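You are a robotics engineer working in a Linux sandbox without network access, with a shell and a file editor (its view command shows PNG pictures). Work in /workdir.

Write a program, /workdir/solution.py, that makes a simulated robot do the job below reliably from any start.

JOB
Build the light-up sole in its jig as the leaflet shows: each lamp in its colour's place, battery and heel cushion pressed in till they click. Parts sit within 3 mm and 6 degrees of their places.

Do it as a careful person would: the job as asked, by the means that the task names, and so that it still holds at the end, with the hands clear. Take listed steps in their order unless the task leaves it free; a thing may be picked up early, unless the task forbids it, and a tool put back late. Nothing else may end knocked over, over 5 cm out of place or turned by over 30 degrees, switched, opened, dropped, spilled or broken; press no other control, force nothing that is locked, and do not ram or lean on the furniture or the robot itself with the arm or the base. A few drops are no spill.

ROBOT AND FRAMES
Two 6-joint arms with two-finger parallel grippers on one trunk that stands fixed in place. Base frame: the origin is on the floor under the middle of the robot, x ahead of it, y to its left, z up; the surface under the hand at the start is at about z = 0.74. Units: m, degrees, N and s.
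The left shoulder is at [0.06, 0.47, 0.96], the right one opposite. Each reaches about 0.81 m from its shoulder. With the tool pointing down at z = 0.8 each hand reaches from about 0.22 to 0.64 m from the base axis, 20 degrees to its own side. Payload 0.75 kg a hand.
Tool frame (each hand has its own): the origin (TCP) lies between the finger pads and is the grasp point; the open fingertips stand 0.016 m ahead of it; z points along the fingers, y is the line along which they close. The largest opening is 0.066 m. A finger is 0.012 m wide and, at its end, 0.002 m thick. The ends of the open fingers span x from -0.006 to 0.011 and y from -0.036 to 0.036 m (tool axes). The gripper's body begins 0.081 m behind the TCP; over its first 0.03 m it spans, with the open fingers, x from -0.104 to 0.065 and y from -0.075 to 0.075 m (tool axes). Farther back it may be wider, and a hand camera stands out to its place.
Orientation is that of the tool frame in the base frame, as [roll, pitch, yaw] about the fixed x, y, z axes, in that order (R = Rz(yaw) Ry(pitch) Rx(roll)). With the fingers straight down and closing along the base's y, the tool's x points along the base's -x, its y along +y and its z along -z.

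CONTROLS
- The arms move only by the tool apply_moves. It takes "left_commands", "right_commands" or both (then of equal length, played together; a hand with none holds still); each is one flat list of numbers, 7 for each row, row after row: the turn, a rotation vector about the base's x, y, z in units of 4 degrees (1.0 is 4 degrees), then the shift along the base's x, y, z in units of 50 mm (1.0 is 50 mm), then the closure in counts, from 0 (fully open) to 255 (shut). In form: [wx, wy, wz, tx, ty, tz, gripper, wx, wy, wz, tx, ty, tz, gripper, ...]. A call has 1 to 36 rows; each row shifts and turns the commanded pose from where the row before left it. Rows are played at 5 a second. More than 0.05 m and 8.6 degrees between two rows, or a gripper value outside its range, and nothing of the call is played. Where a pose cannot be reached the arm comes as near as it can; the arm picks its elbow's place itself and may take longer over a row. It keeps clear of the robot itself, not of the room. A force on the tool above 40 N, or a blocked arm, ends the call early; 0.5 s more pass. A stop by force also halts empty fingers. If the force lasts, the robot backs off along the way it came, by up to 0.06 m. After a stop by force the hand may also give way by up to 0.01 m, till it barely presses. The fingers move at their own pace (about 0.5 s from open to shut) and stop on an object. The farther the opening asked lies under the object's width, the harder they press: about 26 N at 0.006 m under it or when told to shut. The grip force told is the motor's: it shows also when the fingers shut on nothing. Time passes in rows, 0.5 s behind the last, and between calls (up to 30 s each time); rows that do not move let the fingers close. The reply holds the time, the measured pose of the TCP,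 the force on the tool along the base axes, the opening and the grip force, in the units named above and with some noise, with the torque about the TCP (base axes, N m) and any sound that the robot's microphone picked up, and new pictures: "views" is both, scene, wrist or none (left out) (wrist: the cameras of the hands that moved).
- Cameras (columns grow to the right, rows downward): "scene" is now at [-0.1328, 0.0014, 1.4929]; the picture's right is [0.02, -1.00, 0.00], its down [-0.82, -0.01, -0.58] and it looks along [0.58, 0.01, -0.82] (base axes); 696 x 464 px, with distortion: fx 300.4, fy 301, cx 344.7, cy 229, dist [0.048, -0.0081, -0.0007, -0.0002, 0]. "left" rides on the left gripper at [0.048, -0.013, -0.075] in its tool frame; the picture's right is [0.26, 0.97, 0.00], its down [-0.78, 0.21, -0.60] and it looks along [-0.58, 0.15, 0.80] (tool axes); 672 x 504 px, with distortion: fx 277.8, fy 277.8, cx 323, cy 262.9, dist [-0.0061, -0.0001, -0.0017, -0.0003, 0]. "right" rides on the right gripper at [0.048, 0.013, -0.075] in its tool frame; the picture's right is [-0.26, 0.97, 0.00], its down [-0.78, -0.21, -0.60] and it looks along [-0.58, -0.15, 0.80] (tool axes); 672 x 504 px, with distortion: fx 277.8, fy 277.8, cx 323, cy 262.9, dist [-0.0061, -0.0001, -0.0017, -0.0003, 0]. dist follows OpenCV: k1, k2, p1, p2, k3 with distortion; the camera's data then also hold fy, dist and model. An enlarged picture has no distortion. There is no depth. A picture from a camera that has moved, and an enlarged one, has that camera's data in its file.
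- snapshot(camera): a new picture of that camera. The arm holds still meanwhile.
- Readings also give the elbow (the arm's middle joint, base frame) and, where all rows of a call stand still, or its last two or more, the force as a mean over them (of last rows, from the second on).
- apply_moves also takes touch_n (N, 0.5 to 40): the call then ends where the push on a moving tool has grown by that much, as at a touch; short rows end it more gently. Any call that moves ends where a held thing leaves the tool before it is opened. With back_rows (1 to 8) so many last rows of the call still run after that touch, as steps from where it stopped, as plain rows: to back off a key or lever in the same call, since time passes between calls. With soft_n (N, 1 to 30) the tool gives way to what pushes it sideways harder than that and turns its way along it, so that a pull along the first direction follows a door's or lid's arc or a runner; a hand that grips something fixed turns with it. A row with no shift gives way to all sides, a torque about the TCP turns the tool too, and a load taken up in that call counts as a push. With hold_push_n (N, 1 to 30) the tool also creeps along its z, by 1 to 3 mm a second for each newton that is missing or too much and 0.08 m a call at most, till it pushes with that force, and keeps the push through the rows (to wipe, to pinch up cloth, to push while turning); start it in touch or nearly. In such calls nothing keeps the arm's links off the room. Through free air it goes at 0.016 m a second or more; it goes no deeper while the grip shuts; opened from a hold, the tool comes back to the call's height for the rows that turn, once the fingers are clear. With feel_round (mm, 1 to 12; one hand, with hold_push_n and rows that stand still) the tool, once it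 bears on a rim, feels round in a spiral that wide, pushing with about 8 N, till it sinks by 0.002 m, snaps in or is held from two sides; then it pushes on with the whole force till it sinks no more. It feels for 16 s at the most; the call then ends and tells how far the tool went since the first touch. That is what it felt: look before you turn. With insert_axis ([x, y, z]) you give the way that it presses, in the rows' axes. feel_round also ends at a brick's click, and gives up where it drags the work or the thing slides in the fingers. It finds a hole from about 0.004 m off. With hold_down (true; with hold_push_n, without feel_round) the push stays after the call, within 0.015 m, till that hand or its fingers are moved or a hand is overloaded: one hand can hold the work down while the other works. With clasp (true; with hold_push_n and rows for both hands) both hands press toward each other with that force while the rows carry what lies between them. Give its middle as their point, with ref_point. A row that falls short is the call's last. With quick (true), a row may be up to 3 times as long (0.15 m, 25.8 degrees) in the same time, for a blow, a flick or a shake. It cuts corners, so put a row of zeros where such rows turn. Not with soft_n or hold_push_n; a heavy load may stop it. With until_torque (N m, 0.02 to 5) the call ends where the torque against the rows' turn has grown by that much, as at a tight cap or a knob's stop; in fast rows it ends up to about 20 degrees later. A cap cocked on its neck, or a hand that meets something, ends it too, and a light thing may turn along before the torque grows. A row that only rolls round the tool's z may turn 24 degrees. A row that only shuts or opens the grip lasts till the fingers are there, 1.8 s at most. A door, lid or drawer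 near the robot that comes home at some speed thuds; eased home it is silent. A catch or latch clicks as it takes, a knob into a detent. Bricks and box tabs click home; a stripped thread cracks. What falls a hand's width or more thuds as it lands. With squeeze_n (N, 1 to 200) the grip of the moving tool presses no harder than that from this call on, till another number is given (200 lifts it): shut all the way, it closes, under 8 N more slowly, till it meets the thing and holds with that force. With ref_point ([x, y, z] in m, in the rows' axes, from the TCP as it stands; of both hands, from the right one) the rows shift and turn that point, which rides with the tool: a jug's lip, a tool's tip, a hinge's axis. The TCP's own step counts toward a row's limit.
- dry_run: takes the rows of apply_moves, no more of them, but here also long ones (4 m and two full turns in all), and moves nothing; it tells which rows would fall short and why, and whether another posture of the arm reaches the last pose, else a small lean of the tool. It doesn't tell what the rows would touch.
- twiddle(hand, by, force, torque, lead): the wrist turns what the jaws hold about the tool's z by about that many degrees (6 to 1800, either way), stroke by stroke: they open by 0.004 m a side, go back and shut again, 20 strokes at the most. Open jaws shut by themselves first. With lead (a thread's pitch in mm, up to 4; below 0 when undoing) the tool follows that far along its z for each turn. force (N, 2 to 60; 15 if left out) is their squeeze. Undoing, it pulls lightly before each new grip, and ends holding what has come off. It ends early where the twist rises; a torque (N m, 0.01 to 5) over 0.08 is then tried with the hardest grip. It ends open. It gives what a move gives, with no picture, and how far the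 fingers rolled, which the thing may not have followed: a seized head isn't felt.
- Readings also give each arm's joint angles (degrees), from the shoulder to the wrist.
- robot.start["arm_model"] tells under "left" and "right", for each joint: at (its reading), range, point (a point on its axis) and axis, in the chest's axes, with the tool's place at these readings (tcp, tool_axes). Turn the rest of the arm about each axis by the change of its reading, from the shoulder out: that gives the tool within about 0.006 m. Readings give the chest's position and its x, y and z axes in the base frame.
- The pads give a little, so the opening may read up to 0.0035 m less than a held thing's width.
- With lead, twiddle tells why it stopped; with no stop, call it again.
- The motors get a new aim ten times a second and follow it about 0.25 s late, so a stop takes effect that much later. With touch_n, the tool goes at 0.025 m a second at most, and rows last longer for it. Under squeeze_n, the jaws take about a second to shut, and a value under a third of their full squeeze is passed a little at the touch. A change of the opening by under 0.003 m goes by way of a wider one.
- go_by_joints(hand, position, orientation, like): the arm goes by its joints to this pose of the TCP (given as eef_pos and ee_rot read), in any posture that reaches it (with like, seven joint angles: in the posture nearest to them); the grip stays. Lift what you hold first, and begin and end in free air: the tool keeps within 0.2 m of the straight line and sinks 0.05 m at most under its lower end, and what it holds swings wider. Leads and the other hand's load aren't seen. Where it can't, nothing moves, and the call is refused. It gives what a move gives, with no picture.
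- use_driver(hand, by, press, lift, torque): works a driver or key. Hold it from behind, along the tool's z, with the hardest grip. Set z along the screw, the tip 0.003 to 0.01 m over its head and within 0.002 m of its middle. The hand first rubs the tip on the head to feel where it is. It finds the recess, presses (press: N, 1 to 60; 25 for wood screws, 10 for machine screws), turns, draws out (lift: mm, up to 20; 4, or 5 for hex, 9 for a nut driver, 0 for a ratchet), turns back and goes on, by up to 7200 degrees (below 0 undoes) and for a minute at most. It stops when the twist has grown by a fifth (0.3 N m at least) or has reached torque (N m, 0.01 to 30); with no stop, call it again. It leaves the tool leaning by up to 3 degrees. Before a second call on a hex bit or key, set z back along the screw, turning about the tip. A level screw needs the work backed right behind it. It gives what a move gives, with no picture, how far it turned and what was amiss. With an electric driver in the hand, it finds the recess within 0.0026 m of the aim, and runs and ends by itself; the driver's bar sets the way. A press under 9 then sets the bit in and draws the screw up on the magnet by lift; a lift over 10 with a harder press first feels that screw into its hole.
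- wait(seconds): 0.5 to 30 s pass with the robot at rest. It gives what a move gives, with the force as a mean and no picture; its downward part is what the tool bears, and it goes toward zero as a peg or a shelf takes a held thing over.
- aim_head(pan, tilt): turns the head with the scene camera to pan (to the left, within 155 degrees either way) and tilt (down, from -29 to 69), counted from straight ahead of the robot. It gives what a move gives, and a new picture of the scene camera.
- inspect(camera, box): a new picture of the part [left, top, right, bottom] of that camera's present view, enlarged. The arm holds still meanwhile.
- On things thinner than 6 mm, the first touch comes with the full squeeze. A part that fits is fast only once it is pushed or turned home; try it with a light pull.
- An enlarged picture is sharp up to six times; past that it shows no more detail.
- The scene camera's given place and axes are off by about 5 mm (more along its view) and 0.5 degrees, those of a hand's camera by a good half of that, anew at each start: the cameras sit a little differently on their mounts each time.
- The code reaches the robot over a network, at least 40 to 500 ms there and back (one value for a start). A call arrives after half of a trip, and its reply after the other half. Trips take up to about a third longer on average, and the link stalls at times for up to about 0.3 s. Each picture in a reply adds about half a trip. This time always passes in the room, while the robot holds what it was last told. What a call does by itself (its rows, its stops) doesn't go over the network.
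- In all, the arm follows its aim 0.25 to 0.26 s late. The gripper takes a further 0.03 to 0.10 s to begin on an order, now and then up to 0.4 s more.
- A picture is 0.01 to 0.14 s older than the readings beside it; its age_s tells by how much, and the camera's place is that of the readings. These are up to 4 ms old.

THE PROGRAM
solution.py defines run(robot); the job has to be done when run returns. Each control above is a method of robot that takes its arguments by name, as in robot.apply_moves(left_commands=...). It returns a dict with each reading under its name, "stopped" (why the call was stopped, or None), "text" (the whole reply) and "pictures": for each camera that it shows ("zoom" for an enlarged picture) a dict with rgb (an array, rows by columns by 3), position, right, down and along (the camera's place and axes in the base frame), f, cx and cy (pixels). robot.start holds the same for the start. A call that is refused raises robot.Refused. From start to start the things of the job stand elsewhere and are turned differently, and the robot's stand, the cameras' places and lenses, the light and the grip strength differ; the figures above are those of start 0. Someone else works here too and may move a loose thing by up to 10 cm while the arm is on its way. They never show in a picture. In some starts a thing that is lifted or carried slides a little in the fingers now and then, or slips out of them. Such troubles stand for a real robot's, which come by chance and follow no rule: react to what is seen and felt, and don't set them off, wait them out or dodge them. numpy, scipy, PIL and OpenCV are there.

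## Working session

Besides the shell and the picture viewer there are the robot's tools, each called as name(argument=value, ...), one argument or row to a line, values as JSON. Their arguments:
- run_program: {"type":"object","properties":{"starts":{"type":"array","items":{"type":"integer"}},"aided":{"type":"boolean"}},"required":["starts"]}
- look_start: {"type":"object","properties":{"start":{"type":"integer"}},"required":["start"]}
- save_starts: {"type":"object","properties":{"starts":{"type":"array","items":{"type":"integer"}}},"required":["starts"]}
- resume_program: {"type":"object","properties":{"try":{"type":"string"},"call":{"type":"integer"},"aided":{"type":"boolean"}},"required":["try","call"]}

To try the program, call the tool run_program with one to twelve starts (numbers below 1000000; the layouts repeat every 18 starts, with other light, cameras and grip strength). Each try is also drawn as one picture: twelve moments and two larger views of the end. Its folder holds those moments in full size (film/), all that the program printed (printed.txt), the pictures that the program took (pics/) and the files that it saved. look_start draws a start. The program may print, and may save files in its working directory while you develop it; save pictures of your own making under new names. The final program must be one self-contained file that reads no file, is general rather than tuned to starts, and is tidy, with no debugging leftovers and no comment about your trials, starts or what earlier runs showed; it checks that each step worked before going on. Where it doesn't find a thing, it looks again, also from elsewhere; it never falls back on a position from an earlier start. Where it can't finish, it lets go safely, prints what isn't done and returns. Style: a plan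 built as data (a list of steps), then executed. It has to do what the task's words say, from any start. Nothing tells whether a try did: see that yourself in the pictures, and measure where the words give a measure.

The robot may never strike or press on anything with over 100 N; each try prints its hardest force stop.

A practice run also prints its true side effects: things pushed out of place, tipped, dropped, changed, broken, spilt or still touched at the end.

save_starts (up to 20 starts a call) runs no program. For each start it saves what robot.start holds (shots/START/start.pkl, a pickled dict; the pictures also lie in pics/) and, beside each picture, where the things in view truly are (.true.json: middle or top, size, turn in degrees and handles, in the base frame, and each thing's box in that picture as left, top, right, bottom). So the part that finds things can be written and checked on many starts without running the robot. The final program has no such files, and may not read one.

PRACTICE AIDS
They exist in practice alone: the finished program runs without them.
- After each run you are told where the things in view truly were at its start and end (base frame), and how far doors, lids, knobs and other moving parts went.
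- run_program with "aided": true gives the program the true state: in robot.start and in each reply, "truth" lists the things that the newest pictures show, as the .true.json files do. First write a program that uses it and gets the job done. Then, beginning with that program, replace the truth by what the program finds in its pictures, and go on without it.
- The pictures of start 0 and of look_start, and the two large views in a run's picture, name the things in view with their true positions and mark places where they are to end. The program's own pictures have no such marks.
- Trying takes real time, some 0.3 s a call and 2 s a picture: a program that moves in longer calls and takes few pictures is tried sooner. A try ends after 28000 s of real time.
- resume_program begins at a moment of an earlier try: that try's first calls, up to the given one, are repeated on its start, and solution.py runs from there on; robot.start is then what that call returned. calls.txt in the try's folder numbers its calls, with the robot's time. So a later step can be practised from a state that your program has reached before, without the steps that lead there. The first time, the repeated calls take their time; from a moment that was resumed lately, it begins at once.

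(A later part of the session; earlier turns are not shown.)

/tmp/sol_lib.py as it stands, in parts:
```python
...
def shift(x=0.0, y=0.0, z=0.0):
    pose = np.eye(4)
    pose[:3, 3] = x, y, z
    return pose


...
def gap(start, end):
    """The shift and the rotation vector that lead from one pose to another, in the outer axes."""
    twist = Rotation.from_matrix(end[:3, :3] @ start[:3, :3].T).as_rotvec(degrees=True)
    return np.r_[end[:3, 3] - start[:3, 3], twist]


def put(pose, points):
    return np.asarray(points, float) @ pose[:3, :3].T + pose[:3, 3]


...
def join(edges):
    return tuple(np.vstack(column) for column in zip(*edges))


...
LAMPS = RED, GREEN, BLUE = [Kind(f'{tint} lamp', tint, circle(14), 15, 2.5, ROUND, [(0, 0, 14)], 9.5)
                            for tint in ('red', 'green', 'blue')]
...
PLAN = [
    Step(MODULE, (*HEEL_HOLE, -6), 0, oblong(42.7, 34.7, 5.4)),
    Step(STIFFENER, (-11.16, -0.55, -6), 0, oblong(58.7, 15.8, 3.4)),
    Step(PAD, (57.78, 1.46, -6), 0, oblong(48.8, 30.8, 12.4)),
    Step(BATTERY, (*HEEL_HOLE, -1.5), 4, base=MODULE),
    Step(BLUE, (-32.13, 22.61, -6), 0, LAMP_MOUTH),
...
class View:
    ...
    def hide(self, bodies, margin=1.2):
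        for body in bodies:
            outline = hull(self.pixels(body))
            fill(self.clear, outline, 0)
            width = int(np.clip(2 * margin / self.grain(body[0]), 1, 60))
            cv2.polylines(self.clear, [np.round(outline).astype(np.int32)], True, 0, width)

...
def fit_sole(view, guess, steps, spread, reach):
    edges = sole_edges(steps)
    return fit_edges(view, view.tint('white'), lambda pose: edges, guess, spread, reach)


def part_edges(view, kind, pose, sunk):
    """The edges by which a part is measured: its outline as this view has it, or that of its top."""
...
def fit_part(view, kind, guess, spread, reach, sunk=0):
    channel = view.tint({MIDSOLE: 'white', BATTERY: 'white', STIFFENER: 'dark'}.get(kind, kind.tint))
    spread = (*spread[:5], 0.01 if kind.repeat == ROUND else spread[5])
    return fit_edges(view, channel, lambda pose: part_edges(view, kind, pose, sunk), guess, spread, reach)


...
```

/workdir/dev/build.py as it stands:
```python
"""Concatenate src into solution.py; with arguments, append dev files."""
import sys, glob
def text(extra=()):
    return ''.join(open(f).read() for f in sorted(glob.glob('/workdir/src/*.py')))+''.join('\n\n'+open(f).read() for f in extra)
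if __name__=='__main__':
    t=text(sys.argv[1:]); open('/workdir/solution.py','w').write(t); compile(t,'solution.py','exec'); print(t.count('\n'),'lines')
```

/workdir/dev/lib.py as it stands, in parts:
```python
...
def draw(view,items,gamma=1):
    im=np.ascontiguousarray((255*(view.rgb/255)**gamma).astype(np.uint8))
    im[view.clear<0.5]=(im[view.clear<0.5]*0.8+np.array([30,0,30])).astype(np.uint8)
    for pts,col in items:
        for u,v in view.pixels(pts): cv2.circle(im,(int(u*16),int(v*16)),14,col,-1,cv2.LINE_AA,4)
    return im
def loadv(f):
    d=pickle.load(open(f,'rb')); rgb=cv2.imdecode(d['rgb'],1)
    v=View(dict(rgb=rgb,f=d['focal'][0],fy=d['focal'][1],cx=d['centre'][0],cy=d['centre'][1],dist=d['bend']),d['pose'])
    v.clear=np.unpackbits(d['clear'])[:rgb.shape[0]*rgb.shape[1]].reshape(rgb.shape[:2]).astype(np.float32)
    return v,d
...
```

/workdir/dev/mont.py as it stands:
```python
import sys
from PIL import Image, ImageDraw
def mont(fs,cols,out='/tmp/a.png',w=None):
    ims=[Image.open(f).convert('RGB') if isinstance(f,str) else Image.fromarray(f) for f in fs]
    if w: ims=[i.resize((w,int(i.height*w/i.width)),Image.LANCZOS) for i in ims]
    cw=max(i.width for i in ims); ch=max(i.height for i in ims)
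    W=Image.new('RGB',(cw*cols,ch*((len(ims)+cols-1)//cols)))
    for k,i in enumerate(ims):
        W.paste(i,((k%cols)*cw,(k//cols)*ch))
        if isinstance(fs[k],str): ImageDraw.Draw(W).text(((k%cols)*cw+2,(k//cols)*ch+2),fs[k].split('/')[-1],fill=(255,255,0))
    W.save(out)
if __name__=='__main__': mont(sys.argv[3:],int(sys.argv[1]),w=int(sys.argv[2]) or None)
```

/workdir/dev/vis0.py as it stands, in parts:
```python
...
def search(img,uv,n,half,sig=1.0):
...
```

View /tmp/a.png

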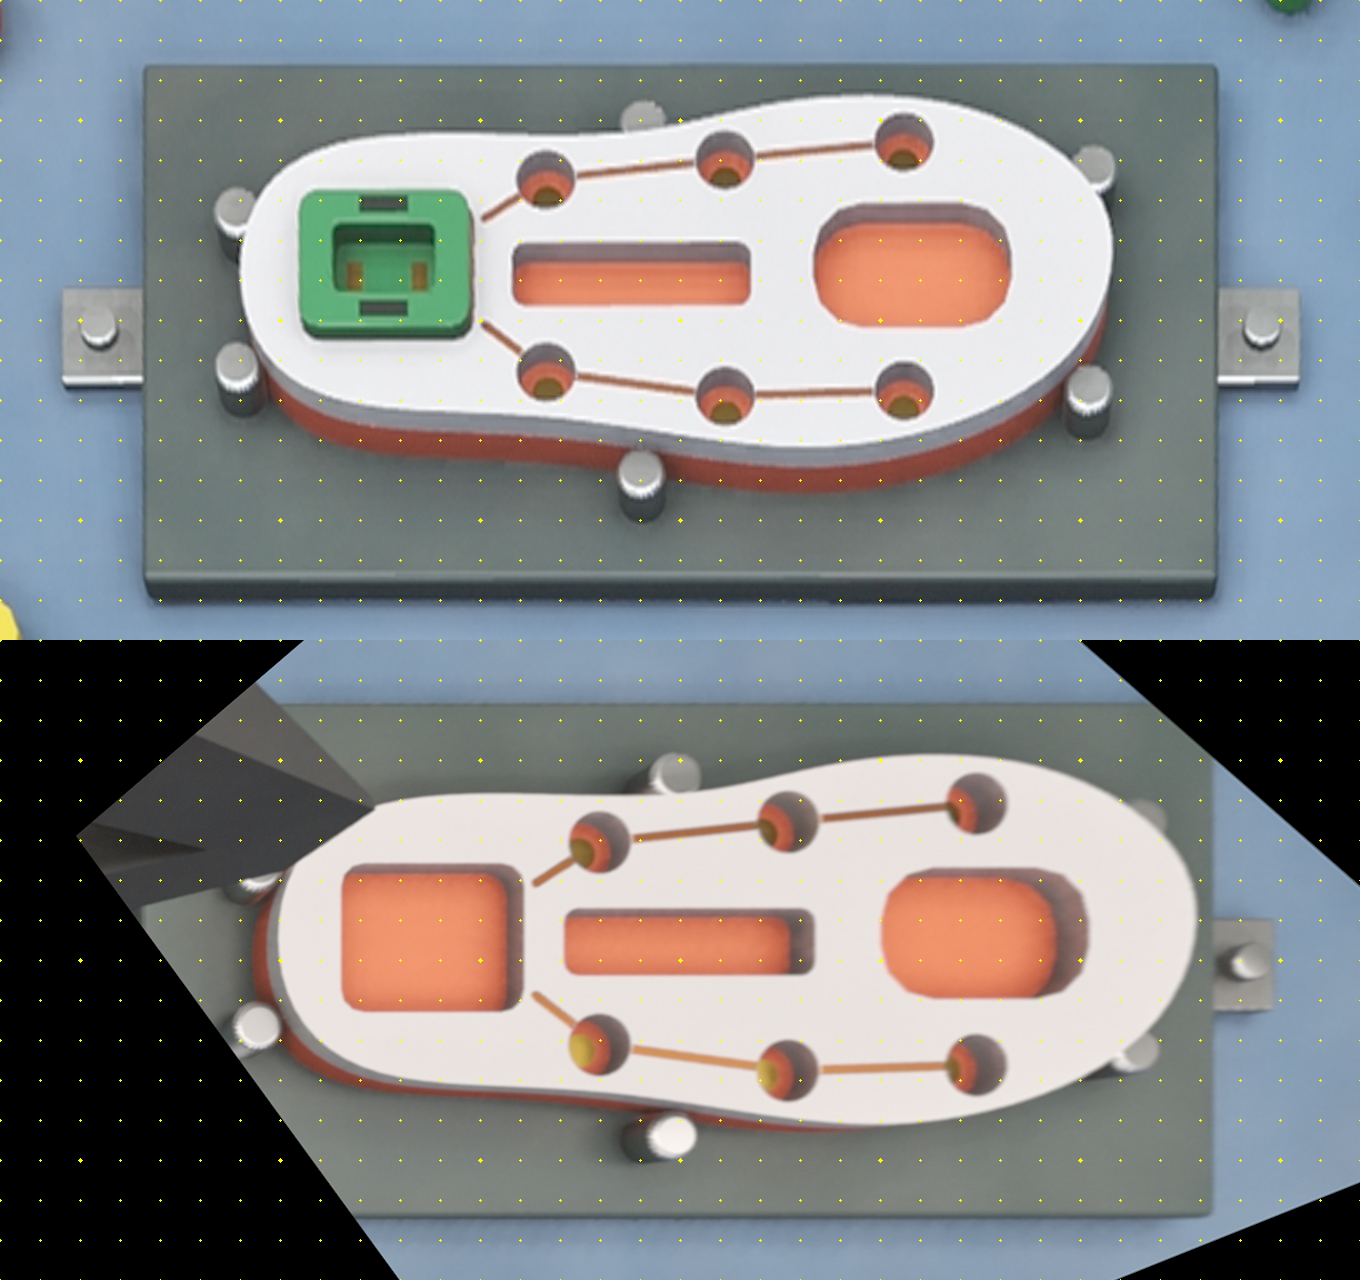

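```bash
cd /workdir; cat > dev/summ.py <<'E'
import sys,re,glob
import numpy as np
def arr(l): return np.array(re.findall(r'\[([^\[\]]*)\]',l)[1].split(),float)
for d in sorted(sum((glob.glob(f'/workdir/runs/{a}*') for a in sys.argv[1:]),[])):
    print(d.split('/')[-1]); row=''
    for l in open(d+'/notes.txt'):
        w=l.split(); t=w[1]
        if t=='PLAN':
            if row: print(row)
            m=re.search(r'PLAN (.*) (left|right) (\w+) (\S+) (\S+) tilt (\S+)',l); row=f' {w[0]:6}{m[1][:12]:12} {m[2][0]}{"" if m[3]=="True" else " relay"} t{float(m[6]):.0f}'; sinks=bears=0
        elif t=='sink': sinks+=1
        elif t=='bear': bears+=1
        elif t=='grip': row+=f' s{sinks}'
        elif t in('held','inhand'): a=arr(l); row+=f' {t[0]}({float(w[2]):.1f} {a[0]:.1f},{a[1]:.1f})'
        elif t=='base': a=arr(l); row+=f' b({float(w[2]):.1f}/{w[3]} {a[0]:.1f},{a[1]:.1f})'
        elif t=='SET': a=arr(l); row+=f' SET n{bears} z{a[2]:.1f}'; bears=0
        elif t in('CLICK','HEARD','SETBACK','STOP'): row+=' '+' '.join(w[1:])[:60]
    print(row)
E
python3 dev/summ.py 020
```

```text
020_start10
 [40]  flasher modu l t43 s3 h(0.8 0.9,-0.9) i(0.9 -0.1,-0.1) b(1.0/205 0.2,-0.0) SET n3 z-4.3
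 [68]  stiffener    r t25 s3 h(0.8 0.1,0.6) i(0.8 -0.1,-0.1) b(1.0/172 -0.6,-1.0) SET n3 z-4.7
 [95]  forefoot pad l relay t25 s5 h(1.0 -0.0,0.0)
 [118] forefoot pad r t25 s9 h(1.0 -0.1,0.0) i(1.0 -0.0,-0.0) b(1.0/190 0.1,-1.2) SET n4 z-6.0
 [153] battery      l relay t25 s5 h(1.0 0.3,-0.6)
 [175] battery      l t43 s5 h(1.0 0.8,0.9) i(1.0 0.0,-0.0) b(1.0/75 -0.7,-0.7) SET n3 z-3.7 HEARD snap CLICK 2.5
 [213] blue lamp    r t32 s4 h(0.5 -0.0,0.1) i(0.8 -0.1,-0.0) b(1.0/154 -0.3,-1.0) SET n2 z-4.4
 [241] red lamp     r t25 s4 h(1.0 0.2,0.2) i(0.5 0.1,-0.0) b(1.0/130 -0.3,-0.8) SET n3 z-6.0
 [269] green lamp   r t18 s5 h(1.0 -0.1,0.1) i(0.8 0.0,-0.0) b(1.0/105 -0.7,-1.2) SET n2 z-2.6
 [297] red lamp     r t25 s8 h(0.5 -0.0,0.4) i(0.4 0.1,0.1) b(0.9/107 -0.9,-1.2) SET n3 z-3.1
 [330] green lamp   r t25 s7 h(1.0 -0.2,0.6) i(0.7 0.1,0.1) b(1.0/127 -0.5,-1.1) SET n3 z-4.3
 [361] blue lamp    r t25 s9 h(0.5 1.5,-0.2) i(0.5 0.0,-0.1) b(0.9/77 0.3,-1.1) SET n2 z-6.0
 [394] midsole      r relay t18 s8 h(1.0 1.3,0.7)
 [419] midsole      r t43 s7 h(1.0 0.6,-0.1) i(0.9 0.0,-0.1) b(1.0/72 -0.4,-0.7) SET n2 z-5.0
 [451] heel cushion l t32 s4 h(1.0 0.7,0.0) i(1.0 -0.2,0.1) b(1.0/230 -2.1,-1.1) SET n1 z-2.9 HEARD snap CLICK 2.5
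020_start11
 [40]  flasher modu l t25 s3 h(1.0 0.2,-0.5) i(1.0 -0.1,0.1) b(1.0/210 0.5,0.3) SET n3 z-4.7
 [68]  stiffener    r relay t25 s6 h(0.8 0.0,-0.1)
 [91]  stiffener    r t38 s5 h(0.9 0.8,-0.0) i(0.9 -0.8,0.3) b(1.0/345 0.1,-0.5) SET n2 z-5.2
 [120] forefoot pad l relay t38 s5 h(1.0 0.3,-1.3)
 [143] forefoot pad r t25 s5 h(1.0 0.5,0.6) i(1.0 -0.1,-0.0) b(1.0/264 -0.6,-0.8) SET n3 z-5.3
 [172] battery      l t25 s5 h(1.0 0.1,0.7) i(1.0 -0.0,0.0) b(1.0/82 -0.3,-0.4) SET n2 z-4.8 HEARD snap CLICK 2.5
 [209] blue lamp    r relay t25 s6 h(1.0 -0.1,0.2)
 [232] blue lamp    l t38 s4 h(0.4 0.3,-0.6) i(1.0 -0.1,0.2) b(1.0/185 -0.1,-0.4) SET n2 z-4.0
 [259] red lamp     r t38 s6 h(1.0 1.6,0.3) i(0.9 0.0,0.1) b(1.0/115 -0.5,-1.1) SET n3 z-4.8
 [291] green lamp   r t25 s8 h(0.6 0.9,0.2) i(0.5 0.0,0.1) b(1.0/114 -0.5,-0.9) SET n2 z-4.1
 [323] red lamp     l t32 s5 h(1.0 0.5,-0.5) i(0.8 0.0,0.0) b(1.0/167 -0.3,-0.6) SET n2 z-4.1
 [351] green lamp   r t25 s4 h(0.8 0.7,0.1) i(0.8 -0.0,0.1) b(0.9/101 -0.8,-1.0) SET n2 z-5.4
 [378] blue lamp    r t43 s12 h(1.0 0.5,0.6) i(1.0 -0.1,-0.1) b(1.0/86 -0.4,-1.0) SET n4 z-3.7 SETBACK no midsole is within reach SETBACK no midsole is within reach SETBACK no midsole is within reach SETBACK no midsole is within reach
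020_start12
 [40]  flasher modu l t32 SETBACK the flasher module is no longer where it was
 [47]  flasher modu l t32 s3 h(1.0 -0.1,0.1) i(1.0 -0.0,0.1) b(1.0/209 -0.2,-0.2) SET n2 z-4.5
 [74]  stiffener    r t38 s3 h(0.9 -0.2,-1.0) i(0.9 -1.2,-1.6) b(1.0/352 0.5,-0.9) SET n7 z0.0 i(0.9 0.3,2.5) b(1.0/350 0.8,-0.6) SET n3 z-5.3
 [115] forefoot pad l relay t25 s3 h(1.0 0.0,-0.1)
 [135] forefoot pad r t25 s3 h(1.0 -0.1,0.7) i(1.0 -0.1,0.0) b(1.0/186 -0.2,-0.8) SET n2 z-5.6
 [161] battery      l t25 s7 h(1.0 0.4,0.7) i(1.0 -0.0,0.5) b(1.0/87 0.2,-1.0) HEARD snap SET n3 z-4.7 CLICK 1
 [200] blue lamp    r t38 s5 h(1.0 0.3,-0.0) i(1.0 -0.1,-0.0) b(0.9/99 0.5,-1.3) SET n2 z-5.2
 [229] red lamp     r t38 s3 h(1.0 1.4,0.5) i(0.9 0.1,0.1) b(1.0/124 0.2,-1.5) SET n2 z-5.6
 [255] green lamp   r t25 s4 h(0.7 0.3,0.5) i(0.5 0.1,0.1) b(1.0/103 -0.2,-0.9) SET n3 z-5.0
 [283] red lamp     r t38 s5 h(0.4 0.3,-0.1) i(1.0 -0.3,-0.1) b(0.9/113 0.1,-1.2) SET n4 z-5.6
 [313] green lamp   l t32 s3 h(1.0 -0.2,-0.9) i(0.9 0.1,-0.1) b(0.9/122 -1.0,0.1) SET n3 z-3.7
 [341] blue lamp    r t25 s8 h(1.0 0.2,0.1) i(0.5 0.0,-0.0) b(1.0/79 -0.1,0.2) SET n5 z-6.1
 [376] midsole      r relay t25 s4 h(0.9 -0.9,-0.6)
 [397] midsole      l t38 s6 h(1.0 0.2,-1.0) i(1.0 -0.0,-0.1) b(1.0/51 -1.1,-0.7) SET n2 z-5.7
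 [427] heel cushion l t25 s4 h(1.0 -0.1,-1.0) i(1.0 0.1,-0.0) b(1.0/138 -1.1,0.8) SET n2 z-3.1 HEARD snap CLICK 2.5
020_start7
 [40]  flasher modu l t25 s4 h(1.0 -0.2,0.2) i(1.0 0.1,0.1) b(1.0/226 0.3,-0.5) SET n1 z-4.5
 [66]  stiffener    l t38 s4 h(0.9 0.9,-0.8) i(1.0 0.0,0.0) b(1.0/214 0.1,-0.4) SET n2 z-4.8
 [97]  forefoot pad l relay t25 s3 h(1.0 0.4,0.1)
 [117] forefoot pad r t32 s2 h(1.0 0.7,0.6) i(1.0 0.0,0.1) b(1.0/248 0.6,0.3) SET n2 z-6.2
 [144] battery      l t25 s4 h(1.0 0.1,1.0) i(0.9 0.1,-0.0) b(1.0/77 -0.3,0.1) SET n2 z-4.4 HEARD snap CLICK 2.5
 [179] blue lamp    l t32 s4 h(0.5 1.1,-0.5) i(0.7 -0.0,0.1) b(1.0/178 -0.5,1.2) SET n4 z-5.9
 [209] red lamp     l t38 s8 h(0.4 0.1,-0.3) i(1.0 -0.1,0.1) b(1.0/114 -0.1,0.8) SET n2 z-4.6
 [241] green lamp   r t38 s3 h(1.0 0.8,0.1) i(0.8 0.0,-0.0) b(1.0/85 -0.5,0.1) SET n1 z-4.3
 [266] red lamp     l t25 s7 h(1.0 0.9,-0.6) i(1.0 -0.0,0.1) b(1.0/133 -0.1,0.2) SET n3 z-5.4
 [297] green lamp   r t25 s5 h(1.0 -0.1,-0.1) i(1.0 0.1,0.1) b(1.0/119 -0.4,0.1) SET n2 z-5.5
 [325] blue lamp    r t25 s8 h(1.0 0.2,0.0) i(0.5 0.1,-0.4) b(0.9/81 -0.8,0.2) SET n3 z-4.6
 [359] midsole      r relay t10 s3 h(1.0 0.6,-0.6)
 [379] midsole      l t25 s6 h(1.0 0.1,-0.1) i(1.0 0.0,-0.0) b(1.0/50 -0.5,0.1) SET n4 z-8.6
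 [411] heel cushion l t25 s6 h(1.0 0.1,-0.7) i(1.0 0.2,-0.1) b(1.0/147 0.2,1.0) HEARD snap SET n2 z-4.7 CLICK 1
020_start8
 [40]  flasher modu l t25 s4 h(1.0 -0.3,-0.6) i(1.0 -0.0,0.0) b(1.0/225 0.2,1.5) SET n2 z-2.6
 [68]  stiffener    l t32 s4 h(1.0 0.3,-0.1) i(1.0 -0.1,-0.1) b(1.0/358 0.7,0.5) SET n1 z-4.1
 [94]  forefoot pad l relay t25 s4 h(1.0 0.2,0.4)
 [115] forefoot pad r t32 s4 h(1.0 0.3,0.3) i(1.0 0.0,0.0) b(1.0/249 -0.1,-0.1) SET n2 z-3.9
 [144] battery      l t25 s4 h(0.9 -0.3,0.0) i(1.0 0.0,-0.1) b(1.0/78 -0.3,0.3) SET n3 z-4.3 HEARD snap CLICK 2.5
 [180] blue lamp    l t32 s4 h(0.5 0.4,-0.3) i(0.7 0.1,0.0) b(0.9/186 0.1,1.0) SET n3 z-5.6
 [209] red lamp     r t38 s4 h(1.0 0.4,-0.0) i(1.0 -0.0,0.0) b(1.0/56 -0.1,1.1) SET n1 z-3.7
 [235] green lamp   r t38 s3 h(0.8 0.5,0.1) i(1.0 -0.1,0.0) b(1.0/81 -0.2,0.1) SET n3 z-5.2 SETBACK no red lamp is within reach SETBACK no red lamp is within reach SETBACK no red lamp is within reach SETBACK no red lamp is within reach
020_start9
 [38]  flasher modu l t25 s3 h(1.0 0.2,-0.8) i(1.0 -0.0,-0.0) b(1.0/239 -0.8,0.4) SET n5 z-4.5
 [67]  stiffener    l t25 s5 h(0.9 0.2,0.2) i(0.8 0.2,0.1) b(1.0/225 -1.3,-0.0) SET n2 z-5.9
 [95]  forefoot pad l t25 s2 h(1.0 -0.3,0.4) i(1.0 -0.1,0.0) b(1.0/252 -0.8,0.6) SET n4 z-4.9
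 [124] battery      l t25 s4 h(1.0 0.2,0.1) i(1.0 0.1,-0.0) b(1.0/80 -1.0,0.6) HEARD snap SET n2 z-4.6 CLICK 1
 [158] blue lamp    l t38 s10 h(1.0 -0.2,0.1) i(1.0 -0.1,0.0) b(1.0/193 0.0,0.5) SET n3 z-5.0
 [194] red lamp     l t25 s6 h(1.0 0.2,0.1) i(0.4 -0.0,-0.0) b(1.0/143 -0.5,1.1) SET n3 z-5.9
 [224] green lamp   l t25 s6 h(1.0 0.7,-0.2) i(1.0 -0.0,0.0) b(1.0/109 -0.6,0.7) SET n2 z-5.2
 [253] red lamp     r relay t25 s4 h(0.7 -0.1,-0.5)
 [275] red lamp     l t25 s6 h(1.0 0.2,-0.2) i(1.0 -0.0,0.1) b(1.0/203 -0.4,0.6) SET n5 z-5.3
 [307] green lamp   l t38 s6 h(1.0 0.1,-0.7) i(1.0 0.0,0.1) b(1.0/127 -1.7,0.3) SET n6 z-4.5 SETBACK no blue lamp is within reach SETBACK no blue lamp is within reach SETBACK no blue lamp is within reach SETBACK no blue lamp is within reach
```

```bash
cd /workdir/dev; cat > t12.py <<'E'
from lib import *
import lib
rows={}
def review(v,sole,done):
    clear=v.clear.copy()
    v.hide([put(sole@shift(*s.seat),np.maximum(s.kind.corners,(-999,-999,-s.seat[2]))) for s in PLAN[:done]])
    f=fit_sole(v,sole,PLAN[done:],(2,2,0.01,0.01,0.01,1.5),2.5); v.clear=clear
    return f
for r in sorted(glob.glob('../runs/019*')+glob.glob('../runs/020*')):
    for fn in sorted(glob.glob(r+'/*check.pkl')):
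        v,d=loadv(fn); done=d['done']; f=review(v,d['sole'],min(done+1,12)); sole=f.pose
        rows.setdefault(('sole',done),[]).append((f.share,f.count,*gap(d['sole'],sole)[[0,1,5]]))
        for i,s in enumerate(PLAN):
            if done>10 and i<10 or i>done: continue
            seat=sole@shift(*s.seat); k=s.kind; tilt=0.5 if k in LAMPS else 3
            f=fit_part(v,k,seat,(0.5,0.3,4,tilt,tilt,1),3,s.rim-s.seat[2])
            dz=put(f.pose,k.top)-put(seat,k.top)
            rows.setdefault((i,k.name,i<done),[]).append((f.share,f.count,dz[:,2].min(),dz[:,2].max(),norm(dz[:,:2],axis=1).max()))
for k,a in sorted(rows.items(),key=str):
    a=np.array(a); print(k,len(a),'min',a.min(0),'max',a.max(0))
E
python3 t12.py
```

```text
('sole', 0) 1 min [  1.   704.    -0.     0.01   0.  ] max [  1.   704.    -0.     0.01   0.  ]
('sole', 1) 8 min [  0.99 601.    -0.57  -0.55  -0.09] max [  1.   605.     0.06   0.46   0.52]
('sole', 10) 10 min [  1.   184.    -0.71  -0.61  -0.57] max [  1.   185.    -0.47   0.14   0.36]
('sole', 11) 4 min [  0.99 182.    -0.7   -0.54  -0.52] max [  1.   184.    -0.48   0.14   0.44]
('sole', 12) 4 min [  0.98 182.    -0.56  -0.51  -0.71] max [  1.   183.    -0.31   0.56   0.41]
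('sole', 2) 13 min [  0.99 503.    -0.63  -0.95  -0.18] max [  1.   513.     0.47   0.62   0.55]
('sole', 3) 8 min [  0.99 502.    -0.66  -0.85  -0.31] max [  1.   508.     0.1    0.49   0.44]
('sole', 4) 8 min [  0.99 469.    -0.63  -0.85  -0.14] max [  1.   473.    -0.14   0.77   0.44]
('sole', 5) 7 min [  1.   430.    -0.73  -0.84  -0.07] max [  1.   433.    -0.13   0.99   0.6 ]
('sole', 6) 7 min [  0.99 396.    -0.73  -0.71  -0.06] max [  1.   397.    -0.18   0.81   0.58]
('sole', 7) 8 min [  0.99 364.    -0.72  -0.63  -0.52] max [  1.   367.    -0.25   0.75   0.42]
('sole', 8) 6 min [  0.99 335.    -0.71  -0.66  -0.48] max [  1.   337.    -0.34   0.92   0.6 ]
('sole', 9) 6 min [  0.99 305.    -0.74  -0.73  -0.38] max [  1.   308.    -0.25   0.98   0.54]
(0, 'flasher module', False) 1 min [0. 0. 0. 0. 0.] max [0. 0. 0. 0. 0.]
(0, 'flasher module', True) 81 min [  0.97 146.    -0.96  -0.02   0.05] max [  1.   152.     0.37   1.12   0.73]
(1, 'stiffener', False) 8 min [  0.14  22.   -12.65  -6.48   0.67] max [  0.76 119.    -7.15   2.6    7.  ]
(1, 'stiffener', True) 73 min [  0.88 138.    -1.35  -0.45   0.23] max [  0.98 152.    -0.26   1.01   1.45]
(10, 'midsole', False) 10 min [  0.36 136.   -16.99  -1.53   4.59] max [  0.39 151.   -15.13   0.7    6.94]
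(10, 'midsole', True) 8 min [  0.92 353.    -0.54  -0.1    1.38] max [  0.97 373.    -0.01   3.67   1.67]
(11, 'heel cushion', False) 4 min [0. 0. 0. 0. 0.] max [0. 0. 0. 0. 0.]
(11, 'heel cushion', True) 4 min [  1.   101.    -1.63  -1.61   0.17] max [  1.   101.    -0.22  -0.09   1.43]
(2, 'forefoot pad', False) 13 min [ 0.28 42.    1.89  7.86  3.27] max [ 0.38 56.    2.4   8.98  3.85]
(2, 'forefoot pad', True) 60 min [  0.99 149.    -1.18  -0.17   0.2 ] max [  1.   151.     0.04   0.46   0.79]
(3, 'battery', False) 8 min [ 0.15 11.   -2.73 -2.69  0.04] max [ 0.16 12.   -2.17 -2.02  0.13]
(3, 'battery', True) 52 min [ 1.   75.   -1.11 -0.72  0.25] max [ 1.   75.   -0.12  0.33  0.69]
(4, 'blue lamp', False) 8 min [0. 0. 0. 0. 0.] max [0. 0. 0. 0. 0.]
(4, 'blue lamp', True) 44 min [ 0.73 30.   -0.24 -0.21  0.04] max [ 1.   41.    0.79  0.83  0.49]
(5, 'red lamp', False) 7 min [  0.1    4.   -11.   -10.99   0.04] max [ 0.49 20.   -3.98 -3.98  0.59]
(5, 'red lamp', True) 37 min [ 0.73 30.   -0.06 -0.02  0.03] max [ 0.85 35.    0.64  0.68  0.51]
(6, 'green lamp', False) 7 min [0. 0. 0. 0. 0.] max [0. 0. 0. 0. 0.]
(6, 'green lamp', True) 30 min [ 0.54 22.   -0.14 -0.13  0.05] max [ 0.71 29.    0.57  0.58  0.55]
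(7, 'red lamp', False) 8 min [ 0.1   4.   -3.82 -3.76  0.37] max [ 0.15  6.   -3.06 -3.    1.96]
(7, 'red lamp', True) 22 min [ 0.98 40.   -0.12 -0.06  0.06] max [ 1.   43.    0.42  0.48  0.34]
(8, 'green lamp', False) 6 min [0. 0. 0. 0. 0.] max [0. 0. 0. 0. 0.]
(8, 'green lamp', True) 16 min [ 0.95 39.   -0.1  -0.09  0.01] max [ 1.   41.    0.47  0.47  0.23]
(9, 'blue lamp', False) 6 min [0. 0. 0. 0. 0.] max [0. 0. 0. 0. 0.]
(9, 'blue lamp', True) 10 min [ 1.   41.   -0.24 -0.19  0.09] max [ 1.   42.    0.48  0.54  0.3 ]
```

```bash
cd /workdir/dev; cat > t13.py <<'E'
from lib import *
import lib
exec(open('t12.py').read().split('for r in sorted')[0])
ims=[]
for r in sorted(glob.glob('../runs/019*')+glob.glob('../runs/020*')):
    for fn in sorted(glob.glob(r+'/*check.pkl')):
        v,d=loadv(fn); done=d['done']
        if done<11: continue
        f=review(v,d['sole'],min(done+1,12)); sole=f.pose; s=PLAN[10]
        seat=sole@shift(*s.seat)
        f=fit_part(v,s.kind,seat,(1,0.3,4,3,3,0.3),3)
        print(fn[8:],round(f.share,2),gap(np.eye(4),inv(seat)@f.pose),round(lib.LAST[6],2))
        if done==11: ims.append(cv2.resize(draw(v,[(put(seat,part_edges(v,s.kind,seat,0)[0][::3]),(255,0,0))])[150:330,130:570],None,fx=2,fy=2))
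mont(ims,2)
E
python3 t13.py
```

```text
019_start3/v0439_check.pkl 0.96 [-1.3  -0.08  0.06  0.07 -0.12  0.1 ] 0.06
019_start3/v0476_check.pkl 0.92 [-1.32 -0.01  0.08  0.13 -0.02  0.19] 0.04
020_start10/v0449_check.pkl 0.96 [ 0.35 -0.19  1.63  1.46  0.8   0.24] 0.06
020_start10/v0484_check.pkl 0.93 [ 0.14 -0.1  -0.43  0.22 -0.24  0.54] 0.04
020_start12/v0425_check.pkl 0.97 [-1.21 -0.17 -0.02  0.19 -0.13  0.29] -0.01
020_start12/v0461_check.pkl 0.93 [-1.23 -0.21 -0.16  0.21 -0.03  0.27] -0.01
020_start7/v0409_check.pkl 0.96 [-1.35 -0.12  0.08  0.16 -0.02 -0.01] -0.01
020_start7/v0447_check.pkl 0.92 [-1.46 -0.12  0.17  0.2   0.03  0.17] -0.02
```

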